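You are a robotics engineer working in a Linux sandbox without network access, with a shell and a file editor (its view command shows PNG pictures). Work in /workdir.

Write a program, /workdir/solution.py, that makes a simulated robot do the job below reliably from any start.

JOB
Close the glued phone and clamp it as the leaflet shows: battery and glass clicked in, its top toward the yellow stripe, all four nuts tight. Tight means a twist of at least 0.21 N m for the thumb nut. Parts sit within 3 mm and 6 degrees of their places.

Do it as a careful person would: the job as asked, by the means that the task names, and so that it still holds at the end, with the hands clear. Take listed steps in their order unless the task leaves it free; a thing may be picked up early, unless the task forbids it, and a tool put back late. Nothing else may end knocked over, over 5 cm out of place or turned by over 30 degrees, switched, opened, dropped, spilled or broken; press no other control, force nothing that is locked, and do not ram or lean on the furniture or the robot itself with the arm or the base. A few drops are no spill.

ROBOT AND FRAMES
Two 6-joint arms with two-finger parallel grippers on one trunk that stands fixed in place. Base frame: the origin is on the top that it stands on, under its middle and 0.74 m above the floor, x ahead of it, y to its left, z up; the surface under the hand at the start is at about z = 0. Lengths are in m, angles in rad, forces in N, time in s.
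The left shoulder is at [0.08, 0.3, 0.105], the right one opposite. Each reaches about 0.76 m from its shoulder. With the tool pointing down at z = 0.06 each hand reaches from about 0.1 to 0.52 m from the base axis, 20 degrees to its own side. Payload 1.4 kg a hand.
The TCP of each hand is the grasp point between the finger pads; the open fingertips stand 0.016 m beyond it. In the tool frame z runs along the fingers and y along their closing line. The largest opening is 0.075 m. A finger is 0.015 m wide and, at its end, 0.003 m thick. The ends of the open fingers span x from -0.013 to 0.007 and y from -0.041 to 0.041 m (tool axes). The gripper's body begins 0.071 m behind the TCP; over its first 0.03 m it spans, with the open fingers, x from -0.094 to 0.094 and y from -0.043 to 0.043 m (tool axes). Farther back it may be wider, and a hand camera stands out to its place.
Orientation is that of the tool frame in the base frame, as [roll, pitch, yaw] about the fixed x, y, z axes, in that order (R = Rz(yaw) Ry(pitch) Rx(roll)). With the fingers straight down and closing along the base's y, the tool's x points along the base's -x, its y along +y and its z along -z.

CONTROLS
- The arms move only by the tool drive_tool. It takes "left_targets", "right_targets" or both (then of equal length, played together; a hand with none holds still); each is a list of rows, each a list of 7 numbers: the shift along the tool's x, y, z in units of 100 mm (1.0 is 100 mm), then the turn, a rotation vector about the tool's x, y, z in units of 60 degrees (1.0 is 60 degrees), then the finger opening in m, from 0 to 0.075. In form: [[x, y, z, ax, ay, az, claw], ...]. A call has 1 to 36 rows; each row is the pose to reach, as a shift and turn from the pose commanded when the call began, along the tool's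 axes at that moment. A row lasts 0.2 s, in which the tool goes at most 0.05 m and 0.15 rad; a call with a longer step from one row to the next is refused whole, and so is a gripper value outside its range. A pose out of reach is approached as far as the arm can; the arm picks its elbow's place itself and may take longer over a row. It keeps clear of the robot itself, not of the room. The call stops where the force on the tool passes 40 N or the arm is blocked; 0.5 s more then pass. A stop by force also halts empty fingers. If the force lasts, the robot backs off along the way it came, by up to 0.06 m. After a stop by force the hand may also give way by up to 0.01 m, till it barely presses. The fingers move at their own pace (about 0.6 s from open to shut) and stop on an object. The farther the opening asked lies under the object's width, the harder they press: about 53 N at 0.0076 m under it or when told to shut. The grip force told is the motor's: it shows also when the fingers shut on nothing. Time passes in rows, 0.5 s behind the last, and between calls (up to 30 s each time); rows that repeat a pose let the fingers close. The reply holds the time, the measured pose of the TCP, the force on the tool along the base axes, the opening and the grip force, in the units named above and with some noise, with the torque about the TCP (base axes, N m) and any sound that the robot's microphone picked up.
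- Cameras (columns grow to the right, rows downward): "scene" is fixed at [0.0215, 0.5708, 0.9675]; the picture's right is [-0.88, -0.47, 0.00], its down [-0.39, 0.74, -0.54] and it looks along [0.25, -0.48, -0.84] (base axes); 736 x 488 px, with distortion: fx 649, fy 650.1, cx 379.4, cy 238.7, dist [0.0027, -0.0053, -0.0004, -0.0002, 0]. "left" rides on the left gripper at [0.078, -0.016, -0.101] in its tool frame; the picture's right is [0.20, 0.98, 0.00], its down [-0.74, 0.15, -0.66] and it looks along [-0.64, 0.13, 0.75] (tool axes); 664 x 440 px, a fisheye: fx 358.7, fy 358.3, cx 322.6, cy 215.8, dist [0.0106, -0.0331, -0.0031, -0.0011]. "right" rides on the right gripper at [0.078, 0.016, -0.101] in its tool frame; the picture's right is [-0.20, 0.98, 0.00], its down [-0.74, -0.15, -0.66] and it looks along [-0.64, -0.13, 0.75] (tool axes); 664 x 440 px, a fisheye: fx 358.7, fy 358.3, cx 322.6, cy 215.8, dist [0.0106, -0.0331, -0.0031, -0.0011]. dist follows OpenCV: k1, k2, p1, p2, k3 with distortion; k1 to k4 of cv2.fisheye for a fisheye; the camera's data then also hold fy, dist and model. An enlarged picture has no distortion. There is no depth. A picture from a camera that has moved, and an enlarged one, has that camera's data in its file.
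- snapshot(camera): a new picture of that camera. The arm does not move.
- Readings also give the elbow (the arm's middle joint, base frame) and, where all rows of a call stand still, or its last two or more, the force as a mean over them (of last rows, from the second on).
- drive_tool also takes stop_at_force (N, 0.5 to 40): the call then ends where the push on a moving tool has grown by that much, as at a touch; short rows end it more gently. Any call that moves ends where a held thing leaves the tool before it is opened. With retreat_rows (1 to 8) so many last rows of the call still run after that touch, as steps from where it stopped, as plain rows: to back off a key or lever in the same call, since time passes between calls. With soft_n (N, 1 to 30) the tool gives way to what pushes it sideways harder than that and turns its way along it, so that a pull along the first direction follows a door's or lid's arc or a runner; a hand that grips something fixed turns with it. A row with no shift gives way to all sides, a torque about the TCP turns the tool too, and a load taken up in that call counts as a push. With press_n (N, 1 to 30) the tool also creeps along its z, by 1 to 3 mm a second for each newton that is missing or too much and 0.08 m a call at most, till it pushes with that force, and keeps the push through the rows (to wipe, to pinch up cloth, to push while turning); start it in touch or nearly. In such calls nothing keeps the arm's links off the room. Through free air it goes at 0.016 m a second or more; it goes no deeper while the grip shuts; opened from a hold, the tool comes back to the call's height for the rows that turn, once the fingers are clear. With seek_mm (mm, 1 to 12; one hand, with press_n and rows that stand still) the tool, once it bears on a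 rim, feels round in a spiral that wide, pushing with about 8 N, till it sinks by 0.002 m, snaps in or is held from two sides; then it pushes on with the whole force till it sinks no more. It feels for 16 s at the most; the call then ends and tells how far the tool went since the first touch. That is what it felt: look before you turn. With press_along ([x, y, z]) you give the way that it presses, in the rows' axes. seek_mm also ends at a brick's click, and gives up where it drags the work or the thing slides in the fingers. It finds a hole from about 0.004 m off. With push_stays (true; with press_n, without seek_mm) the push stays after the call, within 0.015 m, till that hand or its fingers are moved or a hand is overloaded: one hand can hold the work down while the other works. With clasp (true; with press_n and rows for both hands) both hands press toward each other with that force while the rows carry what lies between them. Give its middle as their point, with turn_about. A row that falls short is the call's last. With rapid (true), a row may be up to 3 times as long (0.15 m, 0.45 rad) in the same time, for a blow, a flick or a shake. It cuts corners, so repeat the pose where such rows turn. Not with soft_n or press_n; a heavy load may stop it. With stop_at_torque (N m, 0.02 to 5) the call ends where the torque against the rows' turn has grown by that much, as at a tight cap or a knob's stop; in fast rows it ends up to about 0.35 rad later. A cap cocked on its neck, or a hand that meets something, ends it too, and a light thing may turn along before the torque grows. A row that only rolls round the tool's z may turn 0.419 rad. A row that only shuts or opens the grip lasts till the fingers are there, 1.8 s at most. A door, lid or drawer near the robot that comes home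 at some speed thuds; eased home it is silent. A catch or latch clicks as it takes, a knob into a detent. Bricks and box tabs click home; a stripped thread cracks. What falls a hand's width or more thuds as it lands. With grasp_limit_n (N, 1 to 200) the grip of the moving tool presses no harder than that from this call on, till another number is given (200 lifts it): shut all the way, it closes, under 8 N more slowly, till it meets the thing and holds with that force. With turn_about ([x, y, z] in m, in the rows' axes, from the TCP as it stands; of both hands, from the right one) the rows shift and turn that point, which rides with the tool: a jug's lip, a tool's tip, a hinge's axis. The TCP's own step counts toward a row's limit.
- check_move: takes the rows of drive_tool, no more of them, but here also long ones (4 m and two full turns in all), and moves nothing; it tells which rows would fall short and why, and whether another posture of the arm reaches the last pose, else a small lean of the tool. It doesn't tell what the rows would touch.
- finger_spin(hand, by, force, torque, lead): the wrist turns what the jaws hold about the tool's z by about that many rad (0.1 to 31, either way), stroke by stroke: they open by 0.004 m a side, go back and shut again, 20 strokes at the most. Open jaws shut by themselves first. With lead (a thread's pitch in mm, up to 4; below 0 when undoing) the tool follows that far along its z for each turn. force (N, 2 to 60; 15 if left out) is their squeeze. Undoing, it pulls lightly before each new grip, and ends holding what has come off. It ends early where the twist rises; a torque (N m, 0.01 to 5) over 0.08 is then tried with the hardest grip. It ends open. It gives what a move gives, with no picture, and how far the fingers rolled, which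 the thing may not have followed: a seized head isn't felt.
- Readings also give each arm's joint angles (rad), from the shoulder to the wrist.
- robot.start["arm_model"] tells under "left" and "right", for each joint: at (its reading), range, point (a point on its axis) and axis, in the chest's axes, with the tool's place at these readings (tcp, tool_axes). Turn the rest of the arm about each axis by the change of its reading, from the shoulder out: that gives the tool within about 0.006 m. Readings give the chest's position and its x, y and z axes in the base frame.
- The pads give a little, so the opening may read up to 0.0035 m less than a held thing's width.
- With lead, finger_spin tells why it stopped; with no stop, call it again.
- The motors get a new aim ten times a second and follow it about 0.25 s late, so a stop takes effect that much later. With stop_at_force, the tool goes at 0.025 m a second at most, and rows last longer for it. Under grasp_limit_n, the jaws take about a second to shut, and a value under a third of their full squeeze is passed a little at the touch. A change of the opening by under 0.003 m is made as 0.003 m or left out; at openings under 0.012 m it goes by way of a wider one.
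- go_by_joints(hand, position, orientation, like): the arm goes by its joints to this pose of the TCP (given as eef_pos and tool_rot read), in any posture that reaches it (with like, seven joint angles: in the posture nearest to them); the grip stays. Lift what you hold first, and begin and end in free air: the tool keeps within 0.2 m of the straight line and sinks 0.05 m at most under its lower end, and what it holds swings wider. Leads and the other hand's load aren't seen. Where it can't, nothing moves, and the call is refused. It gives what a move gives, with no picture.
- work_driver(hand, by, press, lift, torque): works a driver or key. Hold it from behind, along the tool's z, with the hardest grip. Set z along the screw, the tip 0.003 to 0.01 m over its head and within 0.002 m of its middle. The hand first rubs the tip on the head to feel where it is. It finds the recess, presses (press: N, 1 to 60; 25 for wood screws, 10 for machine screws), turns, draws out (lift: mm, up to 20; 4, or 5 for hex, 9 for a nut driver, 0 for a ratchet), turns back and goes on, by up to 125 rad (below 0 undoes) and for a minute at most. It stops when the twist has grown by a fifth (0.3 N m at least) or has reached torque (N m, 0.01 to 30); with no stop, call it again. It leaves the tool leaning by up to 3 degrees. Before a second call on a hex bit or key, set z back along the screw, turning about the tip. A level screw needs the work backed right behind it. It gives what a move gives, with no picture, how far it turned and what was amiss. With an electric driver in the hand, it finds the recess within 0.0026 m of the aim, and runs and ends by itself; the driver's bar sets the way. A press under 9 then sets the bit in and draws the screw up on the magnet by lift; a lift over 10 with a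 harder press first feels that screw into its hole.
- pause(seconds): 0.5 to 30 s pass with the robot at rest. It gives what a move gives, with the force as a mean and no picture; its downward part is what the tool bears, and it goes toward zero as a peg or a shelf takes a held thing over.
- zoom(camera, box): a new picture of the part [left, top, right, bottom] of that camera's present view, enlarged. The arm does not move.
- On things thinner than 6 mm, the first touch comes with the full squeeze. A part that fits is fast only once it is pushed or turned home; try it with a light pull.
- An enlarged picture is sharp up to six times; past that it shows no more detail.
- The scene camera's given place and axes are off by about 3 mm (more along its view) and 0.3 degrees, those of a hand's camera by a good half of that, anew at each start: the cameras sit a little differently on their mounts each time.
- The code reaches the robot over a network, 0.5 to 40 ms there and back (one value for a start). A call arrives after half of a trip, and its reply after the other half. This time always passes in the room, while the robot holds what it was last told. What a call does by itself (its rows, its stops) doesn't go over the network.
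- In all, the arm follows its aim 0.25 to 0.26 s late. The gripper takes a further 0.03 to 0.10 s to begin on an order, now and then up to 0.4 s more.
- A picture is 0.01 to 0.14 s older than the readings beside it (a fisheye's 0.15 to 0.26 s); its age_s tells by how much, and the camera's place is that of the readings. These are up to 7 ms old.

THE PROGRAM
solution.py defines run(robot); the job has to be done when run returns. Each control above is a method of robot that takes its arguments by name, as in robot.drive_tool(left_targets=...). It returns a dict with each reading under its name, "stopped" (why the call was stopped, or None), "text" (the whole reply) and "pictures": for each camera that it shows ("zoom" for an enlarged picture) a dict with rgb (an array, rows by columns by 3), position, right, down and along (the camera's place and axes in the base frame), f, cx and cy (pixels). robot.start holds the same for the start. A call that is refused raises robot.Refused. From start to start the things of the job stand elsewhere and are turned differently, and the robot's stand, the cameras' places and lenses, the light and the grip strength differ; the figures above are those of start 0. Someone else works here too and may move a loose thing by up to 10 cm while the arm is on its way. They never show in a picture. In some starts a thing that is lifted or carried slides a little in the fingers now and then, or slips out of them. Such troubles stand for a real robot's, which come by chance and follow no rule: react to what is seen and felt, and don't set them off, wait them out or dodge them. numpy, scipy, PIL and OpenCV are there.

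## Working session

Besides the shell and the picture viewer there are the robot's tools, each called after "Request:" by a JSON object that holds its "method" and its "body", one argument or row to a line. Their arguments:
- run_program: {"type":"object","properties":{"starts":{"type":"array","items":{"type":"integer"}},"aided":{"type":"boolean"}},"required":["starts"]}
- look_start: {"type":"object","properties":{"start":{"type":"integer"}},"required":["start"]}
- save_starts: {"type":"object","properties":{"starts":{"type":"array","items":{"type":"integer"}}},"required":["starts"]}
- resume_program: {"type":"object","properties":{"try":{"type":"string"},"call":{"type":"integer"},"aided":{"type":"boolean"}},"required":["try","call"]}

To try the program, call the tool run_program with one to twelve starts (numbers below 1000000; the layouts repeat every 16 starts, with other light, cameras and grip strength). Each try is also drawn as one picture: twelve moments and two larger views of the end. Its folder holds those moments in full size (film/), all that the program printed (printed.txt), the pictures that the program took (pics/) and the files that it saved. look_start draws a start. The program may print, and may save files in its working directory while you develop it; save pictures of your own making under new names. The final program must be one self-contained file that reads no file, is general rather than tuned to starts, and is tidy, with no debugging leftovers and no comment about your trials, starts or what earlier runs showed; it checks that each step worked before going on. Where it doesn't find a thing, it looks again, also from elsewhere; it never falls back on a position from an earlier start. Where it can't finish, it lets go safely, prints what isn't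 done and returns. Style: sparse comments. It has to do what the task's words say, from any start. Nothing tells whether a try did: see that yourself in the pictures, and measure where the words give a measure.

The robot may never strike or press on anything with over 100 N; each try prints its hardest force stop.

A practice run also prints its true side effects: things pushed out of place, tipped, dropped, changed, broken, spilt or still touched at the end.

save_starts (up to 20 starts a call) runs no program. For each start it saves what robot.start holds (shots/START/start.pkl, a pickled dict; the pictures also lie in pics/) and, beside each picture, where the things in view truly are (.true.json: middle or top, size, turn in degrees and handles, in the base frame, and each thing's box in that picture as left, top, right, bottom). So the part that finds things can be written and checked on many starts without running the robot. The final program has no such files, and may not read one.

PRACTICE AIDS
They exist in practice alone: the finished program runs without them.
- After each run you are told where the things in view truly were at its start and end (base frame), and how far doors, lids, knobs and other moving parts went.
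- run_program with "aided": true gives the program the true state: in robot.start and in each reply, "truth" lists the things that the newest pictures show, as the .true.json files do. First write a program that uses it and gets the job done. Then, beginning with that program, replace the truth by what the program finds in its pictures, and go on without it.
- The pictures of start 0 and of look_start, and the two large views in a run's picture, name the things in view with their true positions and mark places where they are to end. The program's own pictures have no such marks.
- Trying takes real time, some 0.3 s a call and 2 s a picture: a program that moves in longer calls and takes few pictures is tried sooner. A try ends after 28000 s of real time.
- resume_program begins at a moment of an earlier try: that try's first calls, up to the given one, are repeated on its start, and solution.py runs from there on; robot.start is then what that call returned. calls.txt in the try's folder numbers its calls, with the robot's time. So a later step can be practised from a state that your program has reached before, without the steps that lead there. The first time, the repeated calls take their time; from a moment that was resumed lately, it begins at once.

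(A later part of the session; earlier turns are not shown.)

```bash
cd /workdir; cat src/g_bench.py src/gg_survey.py
```

```text
# ---------------------------------------------------------------- the bench: seeing and moving

ON_TABLE = np.array([6, 6, 0.6, 0.3, 0.3, 6])
ANYHOW = np.array([6, 6, 4, 6, 6, 6])
AS_SEEN = np.array([0.3, 0.3, 0.2, 0.2, 0.2, 0.3])
SEATED = np.array([1.0, 1.0, 0.3, 0.2, 0.2, 1.0])
ASKEW = np.array([3, 3, 3, 4, 4, 4])
IN_GRIP = np.array([1, 0.3, 1, 0.8, 1.5, 0.8])
STOWED = DEG * np.array([-30, 75, 60, 0, 0])
OWN_BODY = [(ring(0, 0, 55), 50), (rect(-38, 38, -38, 38), 100), (ring(-10, 0, 32), 300)]
OWN_BODY += [solid for y in (-300, 300) for solid in [(ring(60, y, 36), 130), (rect(24, 96, y - 100, y + 100), 20)]]


class Slot:
    """A place in the clamp, the heights at which its part engages and is let go, and the aim's tolerance (mm)."""

    def __init__(self, kind, x, y, z, yaw, entry, release, tolerance):
        self.kind, self.pose = kind, flat(x * MM, y * MM, z * MM, yaw * DEG)
        self.entry, self.drop, self.tolerance = (entry - z) * MM, (release - z) * MM, tolerance
        self.part = self.seat = None
        self.done, self.tries = False, 0


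class Bench:
    def __init__(self, robot):
        self.wire, self.belief = Wire(robot), Belief()
        self.first = {name: Picture(data) for name, data in robot.start["pictures"].items()}
        self.scene = SceneCamera(self.belief, self.first["scene"])
        self.arms = [Arm(self.wire, self.belief, name, self.first[name]) for name in ("left", "right")]
        self.parts, self.fixtures, self.slots, self.base, self.lost = [], [], [], None, {}

    def forget(self, part):
        self.parts = [p for p in self.parts if p is not part]
        self.lost[part.kind.upright] = part.pose[:3, 3]

    def lying(self):
        return [p for p in self.parts if p.slot is None and all(arm.held is not p for arm in self.arms)]

    def terrain(self, without=(), mover=None, mats=()):
        placed = [(p.kind, p.pose) for p in self.lying() if p not in without]
        placed += [(s.kind, self.base.pose @ s.seat) for s in self.slots if s.part and s.part not in without]
        solids = [apply(T, hull) for kind, T in placed for hull in kind.shape.hulls]
        solids += [MM * np.c_[outline, np.full(len(outline), z)] for outline, z in OWN_BODY]
        solids += [apply(arm.pose, hand_cloud(arm.opening)) + 0.2 * UP
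                   for arm in self.arms if mover not in (None, arm) and not arm.stowed]
        return Terrain(solids + self.fixtures + list(mats))

    # ------------------------------------------------------------ seeing

    def staged(self, eye, part, T, spread, slip, extra):
        """The bodies that a picture of this part shows or is hidden by."""
        main = Body(part.kind.shape, T, spread=spread)
        bodies = {part: main}
        if part.kind is BASE:
            for slot in self.slots:
                if slot.part:
                    bodies[slot.part] = Body(slot.kind.shape, slot.seat, main, loose(*extra.get(slot.part, AS_SEEN)))
        for other in self.lying():
            if other is not part and norm((other.pose - part.pose)[:2, 3]) < other.kind.radius + part.kind.radius + 0.03:
                bodies[other] = Body(other.kind.shape, T @ inv(part.pose) @ other.pose, seen=False, margin=2 * MM)
        if eye is not self.scene:
            bodies["palm"], bodies["finger"], bodies["thumb"] = eye.hand()
            if eye.held:
                bodies["grip"] = Body(None, shift(0, 0, TIP), bodies["palm"], loose(*(slip * IN_GRIP)))
                bodies[eye.held] = Body(eye.held.kind.shape, shift(0, 0, -TIP) @ eye.grip, bodies["grip"], margin=0.8 * MM)
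        return bodies

    def match(self, eye, pictures, part, slip=1.0, extra=None, tries=4):
        """Fits a part, what is in the hand and the extra seated parts, from several first guesses."""
        extra = extra or {}
        T, spread, gain = self.belief.expect(eye, part)
        sizes = np.linalg.norm(spread, axis=1)
        off = max((sizes[:3].max() + sizes[3:].max() * part.kind.radius) / MM, slip if eye.held else 0,
                  *(sigma[0] for sigma in extra.values()))
        reach = [r for r in (16, 8, 4) if r < 4 * off] + [2, 1.2]
        rng, best = np.random.default_rng(0), (-np.inf, None)
        for attempt in range(tries):
            bodies = self.staged(eye, part, T, spread, slip, extra)
            free = [bodies[key] for key in (part, "grip", *extra) if key in bodies]
            for body in free if attempt else ():
                body.z = rng.normal(size=len(body.z)) * 0.8
            fit(pictures, list(bodies.values()), reach)
            wanted = [bodies[key].support for key in (part, eye.held, *extra) if key]
            best = max(best, (sum(wanted) - 0.003 * sum(norm(b.z) ** 2 for b in free), bodies), key=lambda b: b[0])
            if min(wanted) > 0.9:
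                break
        return best[1], gain

    def trust(self, eye, part, bodies, gain):
        """Updates all beliefs from a fit; the second round takes up what the linear step has left."""
        main = bodies[part]
        z, noise = main.z, (UNITS * eye.noise) ** 2 * np.linalg.solve(main.spread.T, main.z)
        for _ in range(2):
            dx = gain @ z
            for thing in [self.scene, *self.arms, *self.parts]:
                thing.absorb(dx[thing.index])
            z = np.linalg.solve(main.spread, unstep(inv(part.pose) @ eye.camera() @ main.pose) - noise)
        self.belief.P -= gain @ (np.eye(6) - main.cov) @ gain.T
        if eye.held and bodies[eye.held].support > 0.5:
            eye.grip = eye.mount @ bodies[eye.held].pose

    def zoom(self, eye, points, margin=20):
        """A picture of just the part of the view that holds these points."""
        frame = self.first[eye.name]
        uv = frame.project(apply(inv(eye.camera()), points))
        low, high = np.maximum(uv.min(0) - margin, 0), np.minimum(uv.max(0) + margin, frame.size)
        shape = frame.size / frame.size[1] if eye is self.scene else np.ones(2)
        size = max(((high - low) / shape).max(), 82 if eye is self.scene else 130) * shape
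        if size[1] > 400:
            return self.wire.picture(eye.name)
        corner = np.clip((low + high - size) / 2, 0, frame.size - size)
        return self.wire.picture(eye.name, np.r_[corner, corner + size])

    def look(self, eye, part, focus=None, **options):
        """Sees a part about where it is expected and updates all beliefs. Returns the fitted bodies or None."""
        self.belief.loosen(part.index, np.array([1, 1, 0, 0, 0, 1 / part.kind.radius]) * (0.1 if part is self.base else 0.35) * MM)
        for again in (False, True):
            if part is self.base and eye is not self.scene:
                pictures = [self.wire.picture(eye.name)] + ([] if focus is None else [self.zoom(eye, focus)])
            else:
                pictures = [self.zoom(eye, apply(part.pose, part.kind.shape.points), 50 if again else 30)]
            bodies, gain = self.match(eye, pictures, part, **options)
            main = bodies[part]
            whole = [body for body in bodies.values() if main in body.chain]
            support = max(main.support, sum(b.matched for b in whole) / max(sum(b.count for b in whole), 1))
            if support > part.kind.proof and main.matched > 14 and (again or norm(main.z) < 4.5):
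                self.trust(eye, part, bodies, gain)
                return bodies
            if not again:
                self.wire.pause()
                self.belief.loosen(part.index, UNITS * [3, 3, 1, 0.5, 0.5, 3 * MM / part.kind.radius / DEG])
                options["tries"] = 12
        return None

    def find_fingers(self, arm, pictures):
        """Corrects the camera's place on the hand from pictures of the open fingers."""
        mount = Body(None, np.eye(4), spread=loose(1.5, 1.5, 2.2, 0.12, 0.12, 0.12))
        palm, *fingers = arm.hand(seen=True)
        palm.parent, palm.shape = mount, None
        fit(pictures, [mount, palm, *fingers], (6, 3, 1.5, 1))
        arm.mount = inv(palm.pose)
        return min(f.support for f in fingers)

    # ------------------------------------------------------------ moving

    def travel(self, arm, goal, jaws=None, then=None):
        """Clears the other arm away and goes to the goal, provided that the robot would go on to then."""
        other = self.arms[arm is self.arms[0]]
        if other.busy:
            self.park(other)
        if not other.stowed and norm((goal - other.pose)[:2, 3]) < 0.33:
            other.follow(eased(other, [other.link, np.r_[other.link[0], STOWED]], 0.042), rest=1)
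            other.stowed = True
        self.carry(arm, goal, jaws, then)
        self.wire.pause()

    def carry(self, arm, goal, jaws=None, then=None):
        opening = max(arm.opening, jaws or 0)
        cloud, onward = hand_cloud(opening), [] if then is None else [arm.reach(then)]
        if arm.held:
            cloud = np.vstack([cloud, apply(arm.grip, arm.held.kind.shape.edges[::2, 0])])
        for corners in routes(arm, goal, self.terrain(mover=arm), cloud):
            way = eased(arm, corners, 0.028 if arm.held else 0.042)
            if arm.allows(way + onward, arm.opening if jaws is None else jaws):
                widths = None if jaws is None else [arm.jaws if k < len(way) // 2 else jaws for k in range(len(way) + 1)]
                arm.busy, arm.stowed = True, False
                return arm.follow(way, widths, rest=1)
        arm.bar(arm.reach(goal if then is None else then))
        raise Trouble("no clear way")

    def park(self, arm):
        az = 0.0 if arm.name == "left" else -35 * DEG
        self.carry(arm, tool_down(ROOT[arm.name] * [1, 1, 0] + [0.18 * np.cos(az), 0.18 * np.sin(az), 0.15], az))
        arm.busy = False

    def park_both(self):
        for arm in sorted(self.arms, key=lambda arm: not arm.busy):
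            if arm.busy or arm.stowed:
                self.park(arm)


# ---------------------------------------------------------------- finding things

ANYWHERE = np.array([3e4, 3e4, 0, 0, 0, 1e4])
HALF_TABLE = 0.65


class Survey(Bench):
    def __init__(self, robot):
        super().__init__(robot)
        self.leaflet = self.spots = self.probe = None
        self.views, self.mats, self.dropped, self.surveyed = [], [], set(), False

    def find_leaflet(self):
        """The leaflet stands at the middle of the table's far side; a wall runs along the table's left edge."""
        for eye in [self.scene, self.scene, *self.arms]:
            picture, fits = self.wire.picture(eye.name), []
            for x in np.arange(0.42, 0.72, 0.03):
                for y in np.arange(-0.33, 0.34, 0.03):
                    fits.append(Body(LEAFLET, inv(eye.camera()) @ shift(x, y, 0), spread=loose(15, 15, 2, 0.3, 0.3, 1)))
                    fit([picture], fits[-1:], (24, 12, 5))
            best = max(fits, key=lambda b: b.matched)
            if best.support > 0.62:
                self.leaflet = shift(*(eye.camera() @ best.pose)[:2, 3], 0)
                break
            self.park_both()
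        else:
            raise Trouble("can't find the leaflet")
        slabs = [(rect(x - 12, 250, -222, 222), (x + 4) * 1.75) for x in range(0, 150, 4)]
        slabs += [(rect(-900, 400, HALF_TABLE / MM - 10, 1200), 300), (rect(190, 500, -1200, 1200), 300)]
        self.fixtures += [apply(self.leaflet, MM * np.c_[outline, np.full(4, z)]) for outline, z in slabs]
        grid = np.array([(x, y, 0) for x in np.arange(0.06, 0.68, 0.02) for y in np.arange(-0.9, 0.9, 0.02)])
        self.spots = grid[self.on_table(grid, 0.03)]

    def on_table(self, points, margin=0.0):
        x, y, _ = apply(inv(self.leaflet), points).T
        behind = (x > -margin) & (np.abs(y) < 0.21 + margin)
        return (np.abs(y) < HALF_TABLE - margin) & (x < 0.2 - margin) & (np.asarray(points).T[0] > margin) & ~behind

    def in_view(self, eye, camera, points):
        X = apply(inv(camera), points)
        shown = self.first[eye.name].shows(X, 8)
        for body in eye.hand() if eye is not self.scene else ():
            back = inv(body.pose)
            shown[shown] = ~body.shape.hides(back[:3, 3], apply(back, X[shown]), 1 * MM)
        return shown

    def list_views(self, arm):
        """High poses of a hand, each with the spots of the table that it shows well."""
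        terrain, cloud, root = self.terrain(), hand_cloud(WIDE_OPEN), ROOT[arm.name] * [1, 1, 0]
        for az in np.arange(-105, 106, 15) * DEG:
            for r in (0.16, 0.22, 0.28, 0.34, 0.40):
                for roll in np.arange(-90, 91, 45) * DEG:
                    poses = np.array([tool_down(root + [r * np.cos(az), r * np.sin(az), z], az + roll) for z in (0.17, 0.15, 0.13)])
                    q = arm.joints(poses)
                    good = (leeway(q) > 2 * DEG) & (terrain.clearance(poses, cloud, 25) > 0.02)
                    good &= guard_room(arm.name, q, WIDE_OPEN) > 20 * MM
                    T = poses[good.argmax()]
                    if good.any() and T[0, 3] > 0.1 and T[1, 3] * np.sign(root[1]) > -0.08 and terrain.elbow_room(arm, q[good])[0]:
                        camera = T @ arm.mount
                        shown = np.linalg.norm(self.spots - camera[:3, 3], axis=1) < 1.6 * camera[2, 3]
                        for x, y in ring(0, 0, 0.03, 4):
                            shown[shown] = self.in_view(arm, camera, self.spots[shown] + [x, y, 0])
                        self.views.append((arm, T, q[good.argmax()], shown))

    # ------------------------------------------------------------ one picture

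    def other_forms(self, kind):
        """The other ways in which a part of this kind may lie, as long as one that was dropped is missing."""
        astray = kind.upright in self.dropped and kind.upright in self.missing()
        return [form for form in KINDS + TOPPLED if astray and form.upright is kind.upright and form is not kind]

    def mistaken(self, eye, picture, kind, body):
        """Whether the thing that this body was fitted to matches better as lying another way."""
        middle = apply(eye.camera() @ body.pose, kind.height / 2 * UP)
        for form in self.other_forms(kind):
            for yaw in range(0, 360 // form.turns, 15):
                T = inv(eye.camera()) @ flat(*(middle - form.height / 2 * UP), yaw * DEG)
                rival = Body(form.shape, T, spread=loose(3, 3, 3, 3, 3, 8))
                fit([picture], [rival], (8, 4, 2, 1.2))
                if rival.support > body.support:
                    return True
        return False

    def guesses(self, eye, picture, kinds):
        """Where the marks of these kinds stand out: the kind, and the mark's pose before the camera."""
        camera = eye.camera()
        spots = self.spots[self.in_view(eye, camera, self.spots)]
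        if eye is not self.scene:
            spots = spots[np.linalg.norm(spots - camera[:3, 3], axis=1) < 2 * camera[2, 3]]
        if not len(spots):
            return
        low = spots.min(0) - 0.06
        colours = top_view(picture, camera, low, spots.max(0) + 0.06, 15 * MM)
        for kind in kinds + [form for kind in kinds for form in self.other_forms(kind)]:
            found = np.array([flat(*(low[:2] + cell * CELL), 15 * MM, yaw) for cell, yaw in marks(colours, kind)]).reshape(-1, 4, 4)
            found = inv(camera) @ found[self.in_view(eye, camera, found[:, :3, 3]) & self.on_table(found[:, :3, 3])]
            found = [T for T in found if tinted(picture, kind, T @ shift(-kind.mark[1] * MM, 0, -kind.mark[2] * MM))]
            yield from ((kind, T) for T in found[:12 if kind.upright is SLEEVE else 6])

    def taken(self, eye, kind, T):
        """Whether a known thing already accounts for what is seen there."""
        for part in self.lying():
            off = apply(inv(part.pose), T[:3, 3])[:2]
            if part.kind.upright is kind.upright:
                spread = self.belief.expect(eye, part)[1][:2]
                if off @ np.linalg.solve(spread @ spread.T + np.eye(2) * (8 * MM) ** 2, off) < 9:
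                    return True
            if part.kind is not BASE and kind is not BAR and part.kind.radius > kind.radius:
                if (np.abs(off) < 0.8 * part.kind.size[:2]).all():
                    return True
        return any(s.part and s.kind is kind.upright and norm((self.base.pose @ s.seat - T)[:2, 3]) < 28 * MM for s in self.slots)

    def confirm(self, eye, picture, kind, mark, height, sigma):
        """Fits a kind at a guess, as lying at this height, and looks closer; returns the new part or None."""
        origin, mark = eye.camera()[:3, 3], eye.camera() @ mark
        ray = mark[:3, 3] - origin
        place = origin + ray * (height + kind.mark[2] * MM - origin[2]) / ray[2]
        turns = range(0, 360 // kind.turns, 15) if kind in TOPPLED else {1: (0, 180), 12: (0, 10, 20)}.get(kind.turns, (0,))
        poses = [flat(*place[:2], height, yaw_of(mark) + a * DEG) @ shift(-kind.mark[1] * MM, 0, 0) for a in turns]
        if any(self.taken(eye, kind, T) for T in poses):
            return None
        part = self.probe = self.probe or Part(self.belief, kind, poses[0], sigma)
        part.kind = kind

        def attempt(T, tries=3 if len(poses) < 4 else 1):
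            part.put(T, np.maximum(sigma, ANYWHERE))
            self.belief.pin(eye, part, 6)
            return self.match(eye, [picture], part, tries=tries)

        bodies, gain = attempt(max(poses, key=lambda T: attempt(T)[0][part].matched) if len(poses) > 1 else poses[0], 3)
        body = bodies[part]
        if not self.proven(body, kind, 0.1) or not tinted(picture, kind, body.pose):
            return None
        close = self.zoom(eye, apply(eye.camera() @ body.pose, kind.shape.points))
        fit([close], list(bodies.values()), (2, 1.2))
        if not self.proven(body, kind) or self.taken(eye, kind, eye.camera() @ body.pose) or self.mistaken(eye, close, kind, body):
            return None
        self.parts.append(part)
        self.probe = None
        self.trust(eye, part, bodies, gain)
        return part

    @staticmethod
    def proven(body, kind, grace=0.0):
        enough = 0.3 if kind is BASE else 0.7 if kind.radius < 0.05 else 0.55
        return body.support > kind.proof - grace and body.shown > enough and norm(body.z) < 5

    def review(self, eye, picture):
        """Learns about the arm from the known parts in a picture, and drops those that are gone."""
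        for part in sorted(self.lying(), key=lambda p: -p.kind.radius):
            camera = eye.camera()
            if self.in_view(eye, camera, part.pose[None, :3, 3])[0]:
                bodies, gain = self.match(eye, [picture], part)
                if self.proven(bodies[part], part.kind):
                    self.trust(eye, part, bodies, gain)
                elif eye is not self.scene and bodies[part].shown > 0.8 and norm((camera - part.pose)[:3, 3]) < 1.6 * camera[2, 3]:
                    if not self.look(eye, part):
                        self.forget(part)

    def spot(self, eye, kinds, laid_out=False):
        """Adds the new parts of these kinds that a picture shows; laid out, they are still where they were put for the job."""
        picture = self.wire.picture(eye.name)
        self.review(eye, picture)
        for kind, mark in list(self.guesses(eye, picture, kinds)):
            if kind in TOPPLED and not self.other_forms(kind):
                continue
            if kind is BASE:
                rests = [] if self.base in self.parts else [(0, ON_TABLE)]
            elif laid_out and kind is not PAD:
                rests = [(0 if kind.mat is None else STAND, ON_TABLE)]
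            else:
                rests = [(5 * MM, ANYHOW)]
                if self.base and norm((eye.camera() @ mark - self.base.pose)[:2, 3]) < BASE.radius:
                    rests += [(z * MM, ANYHOW) for z in ((18,) if kind in TOPPLED else (18, 32, 46))]
            for height, sigma in rests:
                part = self.confirm(eye, picture, kind, mark, height, sigma)
                if part:
                    self.base = part if kind is BASE else self.base
                    if kind.mat is not None and abs(part.pose[2, 3] - STAND) < 4 * MM and not part.moves:
                        self.mats.append(apply(part.pose, MM * np.c_[kind.mat, np.zeros(4)]))
                    break

    # ------------------------------------------------------------ many pictures

    def missing(self):
        """The kinds of which fewer parts are known than the job takes."""
        known = Counter(p.kind.upright for p in self.parts)
        return [k for k in KINDS if known[k] < max(sum(s.kind is k for s in self.slots), 1)]

    def search(self, kinds, found, near=None, laid_out=False, limit=36):
        """Goes from view to view, the most promising first, till found() holds."""
        def worth(view):
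            arm, _, q, shown = view
            return need[shown].sum() / (1 + 0.25 * np.abs(q - arm.link)[[0, 5]].sum() + 0.4 * (not arm.busy))

        need, views = np.ones(len(self.spots)), [view for view in self.views if not view[0].setbacks(view[2])]
        if near is not None:
            need += 40 * np.exp(-(np.linalg.norm(self.spots - near, axis=1) / 0.11) ** 2)
        for _ in range(limit):
            if found():
                break
            arm, T, _, shown = views.pop(int(np.argmax([worth(view) for view in views])))
            self.travel(arm, T, None if arm.held else WIDE_OPEN)
            self.spot(arm, kinds, laid_out)
            need[shown] *= 0.15
        return found()

    def seek(self, kind):
        """Makes sure that a loose part of this kind is known, if possible the one that was dropped."""
        def found():
            return any(p.kind.upright is kind for p in self.lying())

        near = self.lost.get(kind, self.leaflet[:3, 3] - [0.2, 0, 0] if kind is BASE else None)
        if kind in self.dropped:
            self.search([kind], lambda: kind not in self.missing(), near, limit=3)
        for limit in (6, 30):
            if not self.search([kind], found, near, limit=limit):
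                self.park_both()
                self.spot(self.scene, [kind])
                self.dropped.add(kind)
        if not found():
            raise Stuck(f"can't find the {kind.name}")

    def calibrate(self, arm):
        """Views the base with the wrist rolled three ways."""
        terrain, root = self.terrain(), ROOT[arm.name] * [1, 1, 0]
        out = (self.base.pose[:3, 3] - root) * [1, 1, 0]
        for roll, height in ((0, 0.14), (55, 0.13), (-55, 0.12), (0, 0.11)):
            p = root + unit(out) * min(norm(out) - 0.03, 0.46) + height * UP
            T = tool_down(p, np.arctan2(out[1], out[0]) + roll * DEG * (1 if norm(out) < 0.52 else 0.6))
            q = arm.reach(T)[None]
            if terrain.clearance(arm.model(q, arm.x), hand_cloud(WIDE_OPEN), 15)[0] > 0.01 and not arm.setbacks(q)[0]:
                self.travel(arm, T)
                self.look(arm, self.base, tries=14)

    def survey(self):
        if not self.views:
            self.find_leaflet()
            self.park_both()
            self.wire.pause()
            for arm in self.arms:
                self.find_fingers(arm, [self.first[arm.name], self.wire.picture(arm.name)])
                self.list_views(arm)
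        self.spot(self.scene, [BASE])
        self.seek(BASE)
        for arm in sorted(self.arms, key=lambda a: norm(self.base.pose[:3, 3] - ROOT[a.name])):
            self.calibrate(arm)
        self.search(KINDS, lambda: not self.missing(), laid_out=True, limit=22)
        self.surveyed = True
```

```bash
cd /workdir; for s in 200 201 202 204 207 210 211; do echo "== $s"; grep -E "DROP nut|RECOVER|TIGHTEN|ENGAGE|TAKE <nut|TROUBLE" runs/029_start$s/log.txt | awk '/TAKE <nut/{p=1} p' | head -32 | cut -c1-110 | grep -v TIGHTEN; done
```

```text
== 200
[993] TAKE <nut left tilt 0 w 27 cost 0.0 at [358.  33.  -0.] -> slot 12>
[1008] DROP nut [357.  34.  47.]
[1008] TROUBLE Trouble injected drop in follow carry
[1008] RECOVER
[1017] TAKE <nut right tilt 0 w 27 cost 0.0 at [375. -84.  -0.] -> slot 13>
[1037] DROP nut [311. -86.  73.]
[1037] TROUBLE Trouble injected drop in follow carry
[1037] RECOVER
[1046] TAKE <nut right tilt 0 w 27 cost 0.0 at [358. -85.   1.] -> slot 14>
[1064] DROP nut [356. -84.  76.]
[1064] TROUBLE Trouble injected drop in follow carry
[1064] RECOVER
[1073] TAKE <nut right tilt 0 w 27 cost 0.0 at [355. -85.   0.] -> slot 15>
[1091] DROP nut [270. -98.  75.]
[1091] TROUBLE Trouble injected drop in follow carry
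[1091] RECOVER
[1095] TAKE <nut right tilt 0 w 27 cost 0.1 at [356.  35.  -1.] -> slot 12>
[1124] ENGAGE <nut right tilt 0 w 27 cost 0.1 at [355.  35.  -1.] -> slot 12>
[1128] TAKE <nut right tilt -5 w 27 cost 0.1 at [434. -33.  -0.] -> slot 13>
[1158] ENGAGE <nut right tilt -5 w 27 cost 0.1 at [435. -34.  -0.] -> slot 13>
[1162] TAKE <nut right tilt -5 w 27 cost 0.2 at [ 492. -490.   -1.] -> slot 14>
[1196] ENGAGE <nut right tilt -5 w 27 cost 0.2 at [ 492. -490.   -1.] -> slot 14>
== 201
[898] TAKE <nut right tilt 0 w 27 cost 0.0 at [ 167. -530.   -0.] -> slot 12>
[915] DROP nut [ 168. -529.   50.]
[915] TROUBLE Trouble injected drop in follow carry
[915] RECOVER
[929] TAKE <nut right tilt 0 w 27 cost 0.0 at [ 246. -134.    0.] -> slot 15>
[945] DROP nut [ 369. -137.   73.]
[945] TROUBLE Trouble injected drop in follow carry
[945] RECOVER
[949] TAKE <nut right tilt 5 w 27 cost 0.1 at [ 168. -529.    1.] -> slot 12>
[966] DROP nut [ 239. -497.   59.]
[966] TROUBLE Trouble injected drop in follow carry
[966] RECOVER
[976] TAKE <nut right tilt 5 w 27 cost 0.1 at [ 191. -519.    1.] -> slot 14>
[991] DROP nut [ 214. -515.   54.]
[991] TROUBLE Trouble injected drop in follow carry
[991] RECOVER
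[1001] TAKE <nut right tilt -5 w 27 cost 0.1 at [  96. -454.    2.] -> slot 12>
[1041] ENGAGE <nut right tilt -5 w 27 cost 0.1 at [  97. -453.    2.] -> slot 12>
[1045] TAKE <nut right tilt 10 w 27 cost 0.3 at [ 191. -516.    1.] -> slot 13>
[1091] ENGAGE <nut right tilt 10 w 27 cost 0.3 at [ 191. -515.    1.] -> slot 13>
[1095] TAKE <nut right tilt 0 w 27 cost 1.1 at [107. 131.   0.] -> slot 14>
[1123] ENGAGE <nut right tilt 0 w 27 cost 1.1 at [107. 131.   0.] -> slot 14>
== 202
[1181] TAKE <nut left tilt 0 w 27 cost 0.0 at [161. -27.   1.] -> slot 12>
[1199] DROP nut [234.  23.  73.]
[1199] TROUBLE Trouble injected drop in follow carry
[1199] RECOVER
[1208] TAKE <nut right tilt 0 w 27 cost 0.0 at [227.  25.   0.] -> slot 14>
[1228] DROP nut [301. -24.  74.]
[1228] TROUBLE Trouble injected drop in follow carry
[1228] RECOVER
[1232] TAKE <nut left tilt 5 w 27 cost 0.1 at [260. 291.   0.] -> slot 12>
[1249] DROP nut [291. 232.  65.]
[1249] TROUBLE Trouble injected drop in follow carry
[1249] RECOVER
[1259] TAKE <nut right tilt 5 w 27 cost 0.1 at [206.   4.  -0.] -> slot 12>
[1268] TROUBLE Trouble there is a new part nearby in take take
[1268] RECOVER
[1272] TAKE <nut right tilt 5 w 27 cost 0.1 at [206.   4.  -0.] -> slot 12>
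[1327] ENGAGE <nut right tilt 5 w 27 cost 0.1 at [205.   5.   0.] -> slot 12>
[1331] TAKE <nut left tilt 5 w 27 cost 0.1 at [276. 267.   1.] -> slot 15>
[1371] ENGAGE <nut left tilt 5 w 27 cost 0.1 at [276. 266.   0.] -> slot 15>
[1375] TAKE <nut right tilt 10 w 27 cost 0.3 at [207.  64.   0.] -> slot 13>
[1396] DROP nut [335.  19.  91.]
[1396] TROUBLE Trouble injected drop in follow carry
[1396] RECOVER
[1397] TAKE <nut left tilt -5 w 27 cost 3.7 at [194. 320.   1.] -> table [200. 160.]>
[1423] TAKE <nut right tilt 15 w 27 cost 0.7 at [198. 162.   0.] -> slot 13>
[1461] ENGAGE <nut right tilt 15 w 27 cost 0.7 at [199. 163.   1.] -> slot 13>
== 204
[944] TAKE <nut right tilt 0 w 27 cost 0.0 at [ 102. -516.    0.] -> slot 12>
[959] DROP nut [ 236. -432.   62.]
[959] TROUBLE Trouble injected drop in follow carry
[959] RECOVER
[968] TAKE <nut right tilt 0 w 27 cost 0.0 at [ 201. -465.    0.] -> slot 14>
[985] DROP nut [ 302. -380.   70.]
[985] TROUBLE Trouble injected drop in follow carry
[985] RECOVER
[994] TAKE <nut right tilt 0 w 27 cost 0.0 at [ 272. -413.    5.] -> slot 15>
[1010] DROP nut [ 331. -224.   68.]
[1010] TROUBLE Trouble injected drop in follow carry
[1010] RECOVER
[1019] TAKE <nut right tilt 5 w 27 cost 0.1 at [ 328. -280.    5.] -> slot 12>
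[1036] DROP nut [ 281. -186.   75.]
[1036] TROUBLE Trouble injected drop in follow carry
[1036] RECOVER
[1040] TAKE <nut right tilt -5 w 27 cost 0.1 at [ 330. -687.   -0.] -> slot 15>
[1054] TROUBLE Trouble stopped in row 8 (right hand): the held thing left the tool; the commanded pose is now 
[1054] RECOVER
[1063] TAKE <nut right tilt 5 w 27 cost 0.1 at [ 371. -615.    1.] -> slot 13>
[1100] ENGAGE <nut right tilt 5 w 27 cost 0.1 at [ 370. -616.    0.] -> slot 13>
[1104] TAKE <nut right tilt -5 w 27 cost 0.2 at [  87. -139.    1.] -> slot 14>
[1130] ENGAGE <nut right tilt -5 w 27 cost 0.2 at [  87. -139.    1.] -> slot 14>
[1134] TAKE <nut left tilt 5 w 27 cost 0.5 at [182. 218.  -0.] -> slot 15>
[1162] ENGAGE <nut left tilt 5 w 27 cost 0.5 at [182. 218.   0.] -> slot 15>
== 207
[948] TAKE <nut right tilt 5 w 27 cost 0.1 at [ 339. -399.   -0.] -> slot 13>
[964] DROP nut [ 341. -399.   31.]
[964] TROUBLE Trouble injected drop in follow carry
[964] RECOVER
[973] TAKE <nut right tilt 5 w 27 cost 0.1 at [ 278. -221.    0.] -> slot 15>
[988] DROP nut [ 395. -118.   74.]
[988] TROUBLE Trouble injected drop in follow carry
[988] RECOVER
[992] TAKE <nut right tilt 0 w 27 cost 0.1 at [ 338. -399.    1.] -> slot 13>
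[1029] ENGAGE <nut right tilt 0 w 27 cost 0.1 at [ 338. -398.    1.] -> slot 13>
[1033] TAKE <nut left tilt 15 w 27 cost 0.7 at [224. 309.   0.] -> slot 14>
[1050] DROP nut [325. 248. 102.]
[1050] TROUBLE Trouble injected drop in follow carry
[1050] RECOVER
[1056] TAKE <nut left tilt 20 w 27 cost 1.2 at [283. 282.   0.] -> slot 14>
[1071] DROP nut [399. 143.  89.]
[1071] TROUBLE Trouble injected drop in follow carry
[1071] RECOVER
[1078] TAKE <nut right tilt 20 w 27 cost 1.2 at [ 324. -169.   -2.] -> slot 14>
[1121] ENGAGE <nut right tilt 20 w 27 cost 1.2 at [ 322. -171.   -0.] -> slot 14>
[1125] TAKE <nut right tilt 25 w 27 cost 1.9 at [366. 188.   4.] -> slot 12>
[1133] TROUBLE Trouble the nut isn't where it was in sight take
[1133] RECOVER
[1137] TAKE <nut left tilt -30 w 27 cost 6.0 at [156. 274.   0.] -> table [200. 200.]>
[1164] TAKE <nut right tilt 20 w 27 cost 1.3 at [198. 197.   0.] -> slot 12>
[1208] ENGAGE <nut right tilt 20 w 27 cost 1.3 at [199. 198.   0.] -> slot 12>
== 210
[1090] TAKE <nut right tilt 0 w 27 cost 0.0 at [ 180. -508.   -0.] -> slot 13>
[1106] DROP nut [ 222. -492.   54.]
[1106] TROUBLE Trouble injected drop in follow carry
[1106] RECOVER
[1115] TAKE <nut right tilt 5 w 27 cost 0.1 at [ 282. -190.    0.] -> slot 13>
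[1130] DROP nut [ 379. -145.   73.]
[1130] TROUBLE Trouble injected drop in follow carry
[1130] RECOVER
[1134] TAKE <nut right tilt 10 w 27 cost 0.3 at [ 182. -504.    1.] -> slot 15>
[1151] DROP nut [ 185. -503.   50.]
[1151] TROUBLE Trouble injected drop in follow carry
[1151] RECOVER
[1160] TAKE <nut right tilt 10 w 27 cost 0.6 at [ 182. -500.    1.] -> slot 14>
[1199] ENGAGE <nut right tilt 10 w 27 cost 0.6 at [ 182. -500.    0.] -> slot 14>
[1203] TAKE <nut right tilt 30 w 27 cost 2.8 at [259. 215.   0.] -> slot 12>
[1260] ENGAGE <nut right tilt 30 w 27 cost 2.8 at [259. 215.   0.] -> slot 12>
[1264] TAKE <nut right tilt -20 w 27 cost 4.4 at [ 179. -310.    0.] -> table [ 200. -380.]>
[1288] TAKE <nut right tilt 15 w 27 cost 0.7 at [ 201. -378.    1.] -> slot 15>
[1304] DROP nut [ 338. -324.   96.]
[1304] TROUBLE Trouble injected drop in follow carry
[1304] RECOVER
[1312] TAKE <nut right tilt -20 w 27 cost 4.8 at [ 347. -158.    0.] -> table [ 280. -100.]>
[1338] TAKE <nut right tilt 20 w 27 cost 1.2 at [ 280. -100.    0.] -> slot 15>
[1365] ENGAGE <nut right tilt 20 w 27 cost 1.2 at [ 280. -100.    0.] -> slot 15>
== 211
[878] TAKE <nut left tilt 0 w 27 cost 0.0 at [259. -79.  -0.] -> slot 15>
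[895] DROP nut [261. -78.  30.]
[895] TROUBLE Trouble injected drop in follow carry
[895] RECOVER
[904] TAKE <nut right tilt 5 w 27 cost 0.1 at [ 277. -328.   -0.] -> slot 12>
[921] DROP nut [ 312. -294.   62.]
[921] TROUBLE Trouble injected drop in follow carry
[921] RECOVER
[930] TAKE <nut left tilt 5 w 27 cost 0.1 at [193. 101.   0.] -> slot 15>
[949] DROP nut [347.  64.  74.]
[949] TROUBLE Trouble injected drop in follow carry
[949] RECOVER
[953] TAKE <nut right tilt 0 w 27 cost 0.2 at [257. -78.   0.] -> slot 12>
[971] DROP nut [299. -90.  72.]
[971] TROUBLE Trouble injected drop in follow carry
[971] RECOVER
[981] TAKE <nut left tilt 10 w 27 cost 0.3 at [425. 132.  -0.] -> slot 13>
[994] TROUBLE Trouble the nut isn't where it was in sight take
[994] RECOVER
[998] TAKE <nut right tilt 10 w 27 cost 0.3 at [ 281. -325.    2.] -> slot 12>
[1033] ENGAGE <nut right tilt 10 w 27 cost 0.3 at [ 281. -325.    1.] -> slot 12>
[1037] TAKE <nut left tilt 10 w 27 cost 0.3 at [286. -91.   0.] -> slot 13>
[1084] ENGAGE <nut left tilt 10 w 27 cost 0.3 at [286. -91.  -0.] -> slot 13>
[1088] TAKE <nut right tilt 20 w 27 cost 1.2 at [305.  68.  13.] -> slot 14>
[1147] ENGAGE <nut right tilt 20 w 27 cost 1.2 at [303.  65.  16.] -> slot 14>
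```

```bash
cd /workdir; grep -nE "DROP|RECOVER|ENGAGE|TAKE|TROUBLE|confirm|FORGET" runs/029_start203/log.txt | awk '/TAKE <nut/{p=1} p' | cut -c1-170 | head -90
```

```text
1740:[946] TAKE <nut right tilt 0 w 27 cost 0.0 at [209. 121.   0.] -> slot 12>
1751:[966] DROP nut [208. 122.  45.]
1752:[966] TROUBLE Trouble injected drop in follow carry
1753:[966] RECOVER
1754:[967] FORGET nut@[222. 107.  47.]/135/2
1761:[975]  = confirm nut@[209. 123.   3.]/21/0 | right  nut
1762:[975] TAKE <nut right tilt 0 w 27 cost 0.0 at [ 193. -188.    0.] -> slot 14>
1772:[988] DROP nut [ 197. -190.   22.]
1773:[988] TROUBLE Trouble injected drop in follow glide
1774:[988] RECOVER
1775:[989] FORGET nut@[ 194. -189.   18.]/13/0
1785:[997]  = confirm nut@[ 192. -189.    1.]/21/0 | right  nut
1818:[997] TAKE <nut right tilt 0 w 27 cost 0.0 at [ 212. -359.    0.] -> slot 14>
1829:[1012] DROP nut [ 276. -324.   72.]
1830:[1012] TROUBLE Trouble injected drop in follow carry
1831:[1012] RECOVER
1832:[1013] FORGET nut@[ 297. -313.   75.]/18/0
1840:[1021]  = confirm nut@[ 233. -350.    0.]/5/0 | right  nut
1889:[1021] TAKE <nut right tilt 5 w 27 cost 0.1 at [210. 121.   1.] -> slot 12>
1941:[1051] ENGAGE <nut right tilt 5 w 27 cost 0.1 at [210. 122.   1.] -> slot 12>
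1946:[1055] TAKE <nut right tilt 5 w 27 cost 0.1 at [ 192. -189.    1.] -> slot 14>
1964:[1081] ENGAGE <nut right tilt 5 w 27 cost 0.1 at [ 192. -189.    1.] -> slot 14>
1969:[1085] TAKE <nut right tilt 5 w 27 cost 0.1 at [ 233. -350.   -0.] -> slot 15>
1979:[1101] DROP nut [ 372. -234.   89.]
1980:[1101] TROUBLE Trouble injected drop in follow carry
1981:[1101] RECOVER
1982:[1102] FORGET nut@[ 384. -209.   89.]/36/1
1991:[1107]  = confirm nut@[ 341. -275.    0.]/16/0 | right  nut
2040:[1107] TAKE <nut right tilt 5 w 27 cost 0.2 at [ 341. -275.    0.] -> slot 13>
2045:[1114] FORGET nut@[ 341. -275.    0.]/16/0
2046:[1114] FORGET nut@[ 341. -275.    0.]/16/0
2047:[1114] TROUBLE Trouble the nut isn't where it was in sight take
2048:[1114] RECOVER
2055:[1123]  = confirm nut@[ 341. -277.    1.]/15/0 | right  nut
2060:[1123] TAKE <nut right tilt 5 w 27 cost 0.3 at [ 341. -277.    1.] -> slot 13>
2065:[1130] FORGET nut@[ 341. -277.    1.]/15/0
2066:[1130] FORGET nut@[ 341. -277.    1.]/15/0
2067:[1130] TROUBLE Trouble the nut isn't where it was in sight take
2068:[1130] RECOVER
2079:[1139]  = confirm nut@[ 341. -277.    0.]/15/0 | right  nut
2080:[1139] TAKE <nut right tilt 5 w 27 cost 0.3 at [ 341. -277.    0.] -> slot 13>
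2085:[1146] FORGET nut@[ 341. -277.    0.]/15/0
2086:[1146] FORGET nut@[ 341. -277.    0.]/15/0
2087:[1146] TROUBLE Trouble the nut isn't where it was in sight take
2088:[1146] RECOVER
2095:[1155]  = confirm nut@[ 341. -277.    1.]/15/0 | right  nut
2100:[1155] TAKE <nut right tilt 5 w 27 cost 0.2 at [ 341. -277.    1.] -> slot 13>
2105:[1162] FORGET nut@[ 341. -277.    1.]/15/0
2106:[1162] FORGET nut@[ 341. -277.    1.]/15/0
2107:[1162] TROUBLE Trouble the nut isn't where it was in sight take
2108:[1162] RECOVER
2115:[1171]  = confirm nut@[ 341. -277.    1.]/15/0 | right  nut
2120:[1171] TAKE <nut right tilt 5 w 27 cost 0.3 at [ 341. -277.    1.] -> slot 13>
2125:[1178] FORGET nut@[ 341. -277.    1.]/15/0
2126:[1178] FORGET nut@[ 341. -277.    1.]/15/0
2127:[1178] TROUBLE Trouble the nut isn't where it was in sight take
2128:[1178] RECOVER
2135:[1187]  = confirm nut@[ 341. -277.    1.]/15/0 | right  nut
2140:[1187] TAKE <nut right tilt 5 w 27 cost 0.3 at [ 341. -277.    1.] -> slot 13>
2145:[1194] FORGET nut@[ 341. -277.    1.]/15/0
2146:[1194] FORGET nut@[ 341. -277.    1.]/15/0
2147:[1194] TROUBLE Trouble the nut isn't where it was in sight take
2148:[1194] RECOVER
2159:[1203]  = confirm nut@[ 342. -277.    1.]/15/0 | right  nut
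2160:[1203] TAKE <nut right tilt 5 w 27 cost 0.3 at [ 342. -277.    1.] -> slot 13>
2165:[1210] FORGET nut@[ 342. -277.    1.]/15/0
2166:[1210] FORGET nut@[ 342. -277.    1.]/15/0
2167:[1210] TROUBLE Trouble the nut isn't where it was in sight take
2168:[1210] RECOVER
2179:[1219]  = confirm nut@[ 341. -277.    1.]/15/0 | right  nut
2180:[1219] TAKE <nut right tilt 5 w 27 cost 0.2 at [ 341. -277.    1.] -> slot 13>
2185:[1226] FORGET nut@[ 341. -277.    1.]/15/0
2186:[1226] FORGET nut@[ 341. -277.    1.]/15/0
2187:[1226] TROUBLE Trouble the nut isn't where it was in sight take
2188:[1226] RECOVER
2195:[1235]  = confirm nut@[ 342. -277.    1.]/15/0 | right  nut
2200:[1235] TAKE <nut right tilt 5 w 27 cost 0.3 at [ 342. -277.    1.] -> slot 13>
2205:[1242] FORGET nut@[ 342. -277.    1.]/15/0
2206:[1242] FORGET nut@[ 342. -277.    1.]/15/0
2207:[1242] TROUBLE Trouble the nut isn't where it was in sight take
2208:[1242] RECOVER
2219:[1251]  = confirm nut@[ 340. -277.    1.]/15/0 | right  nut
2220:[1251] TAKE <nut right tilt 5 w 27 cost 0.2 at [ 340. -277.    1.] -> slot 13>
2225:[1258] FORGET nut@[ 340. -277.    1.]/15/0
2226:[1258] FORGET nut@[ 340. -277.    1.]/15/0
2227:[1258] TROUBLE Trouble the nut isn't where it was in sight take
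2228:[1258] RECOVER
2239:[1267]  = confirm nut@[ 340. -276.    1.]/3/1 | right  nut
2240:[1267] TAKE <nut right tilt 5 w 27 cost 0.8 at [ 340. -276.    1.] -> slot 13>
2268:[1308] ENGAGE <nut right tilt 5 w 27 cost 0.8 at [ 341. -277.    0.] -> slot 13>
```

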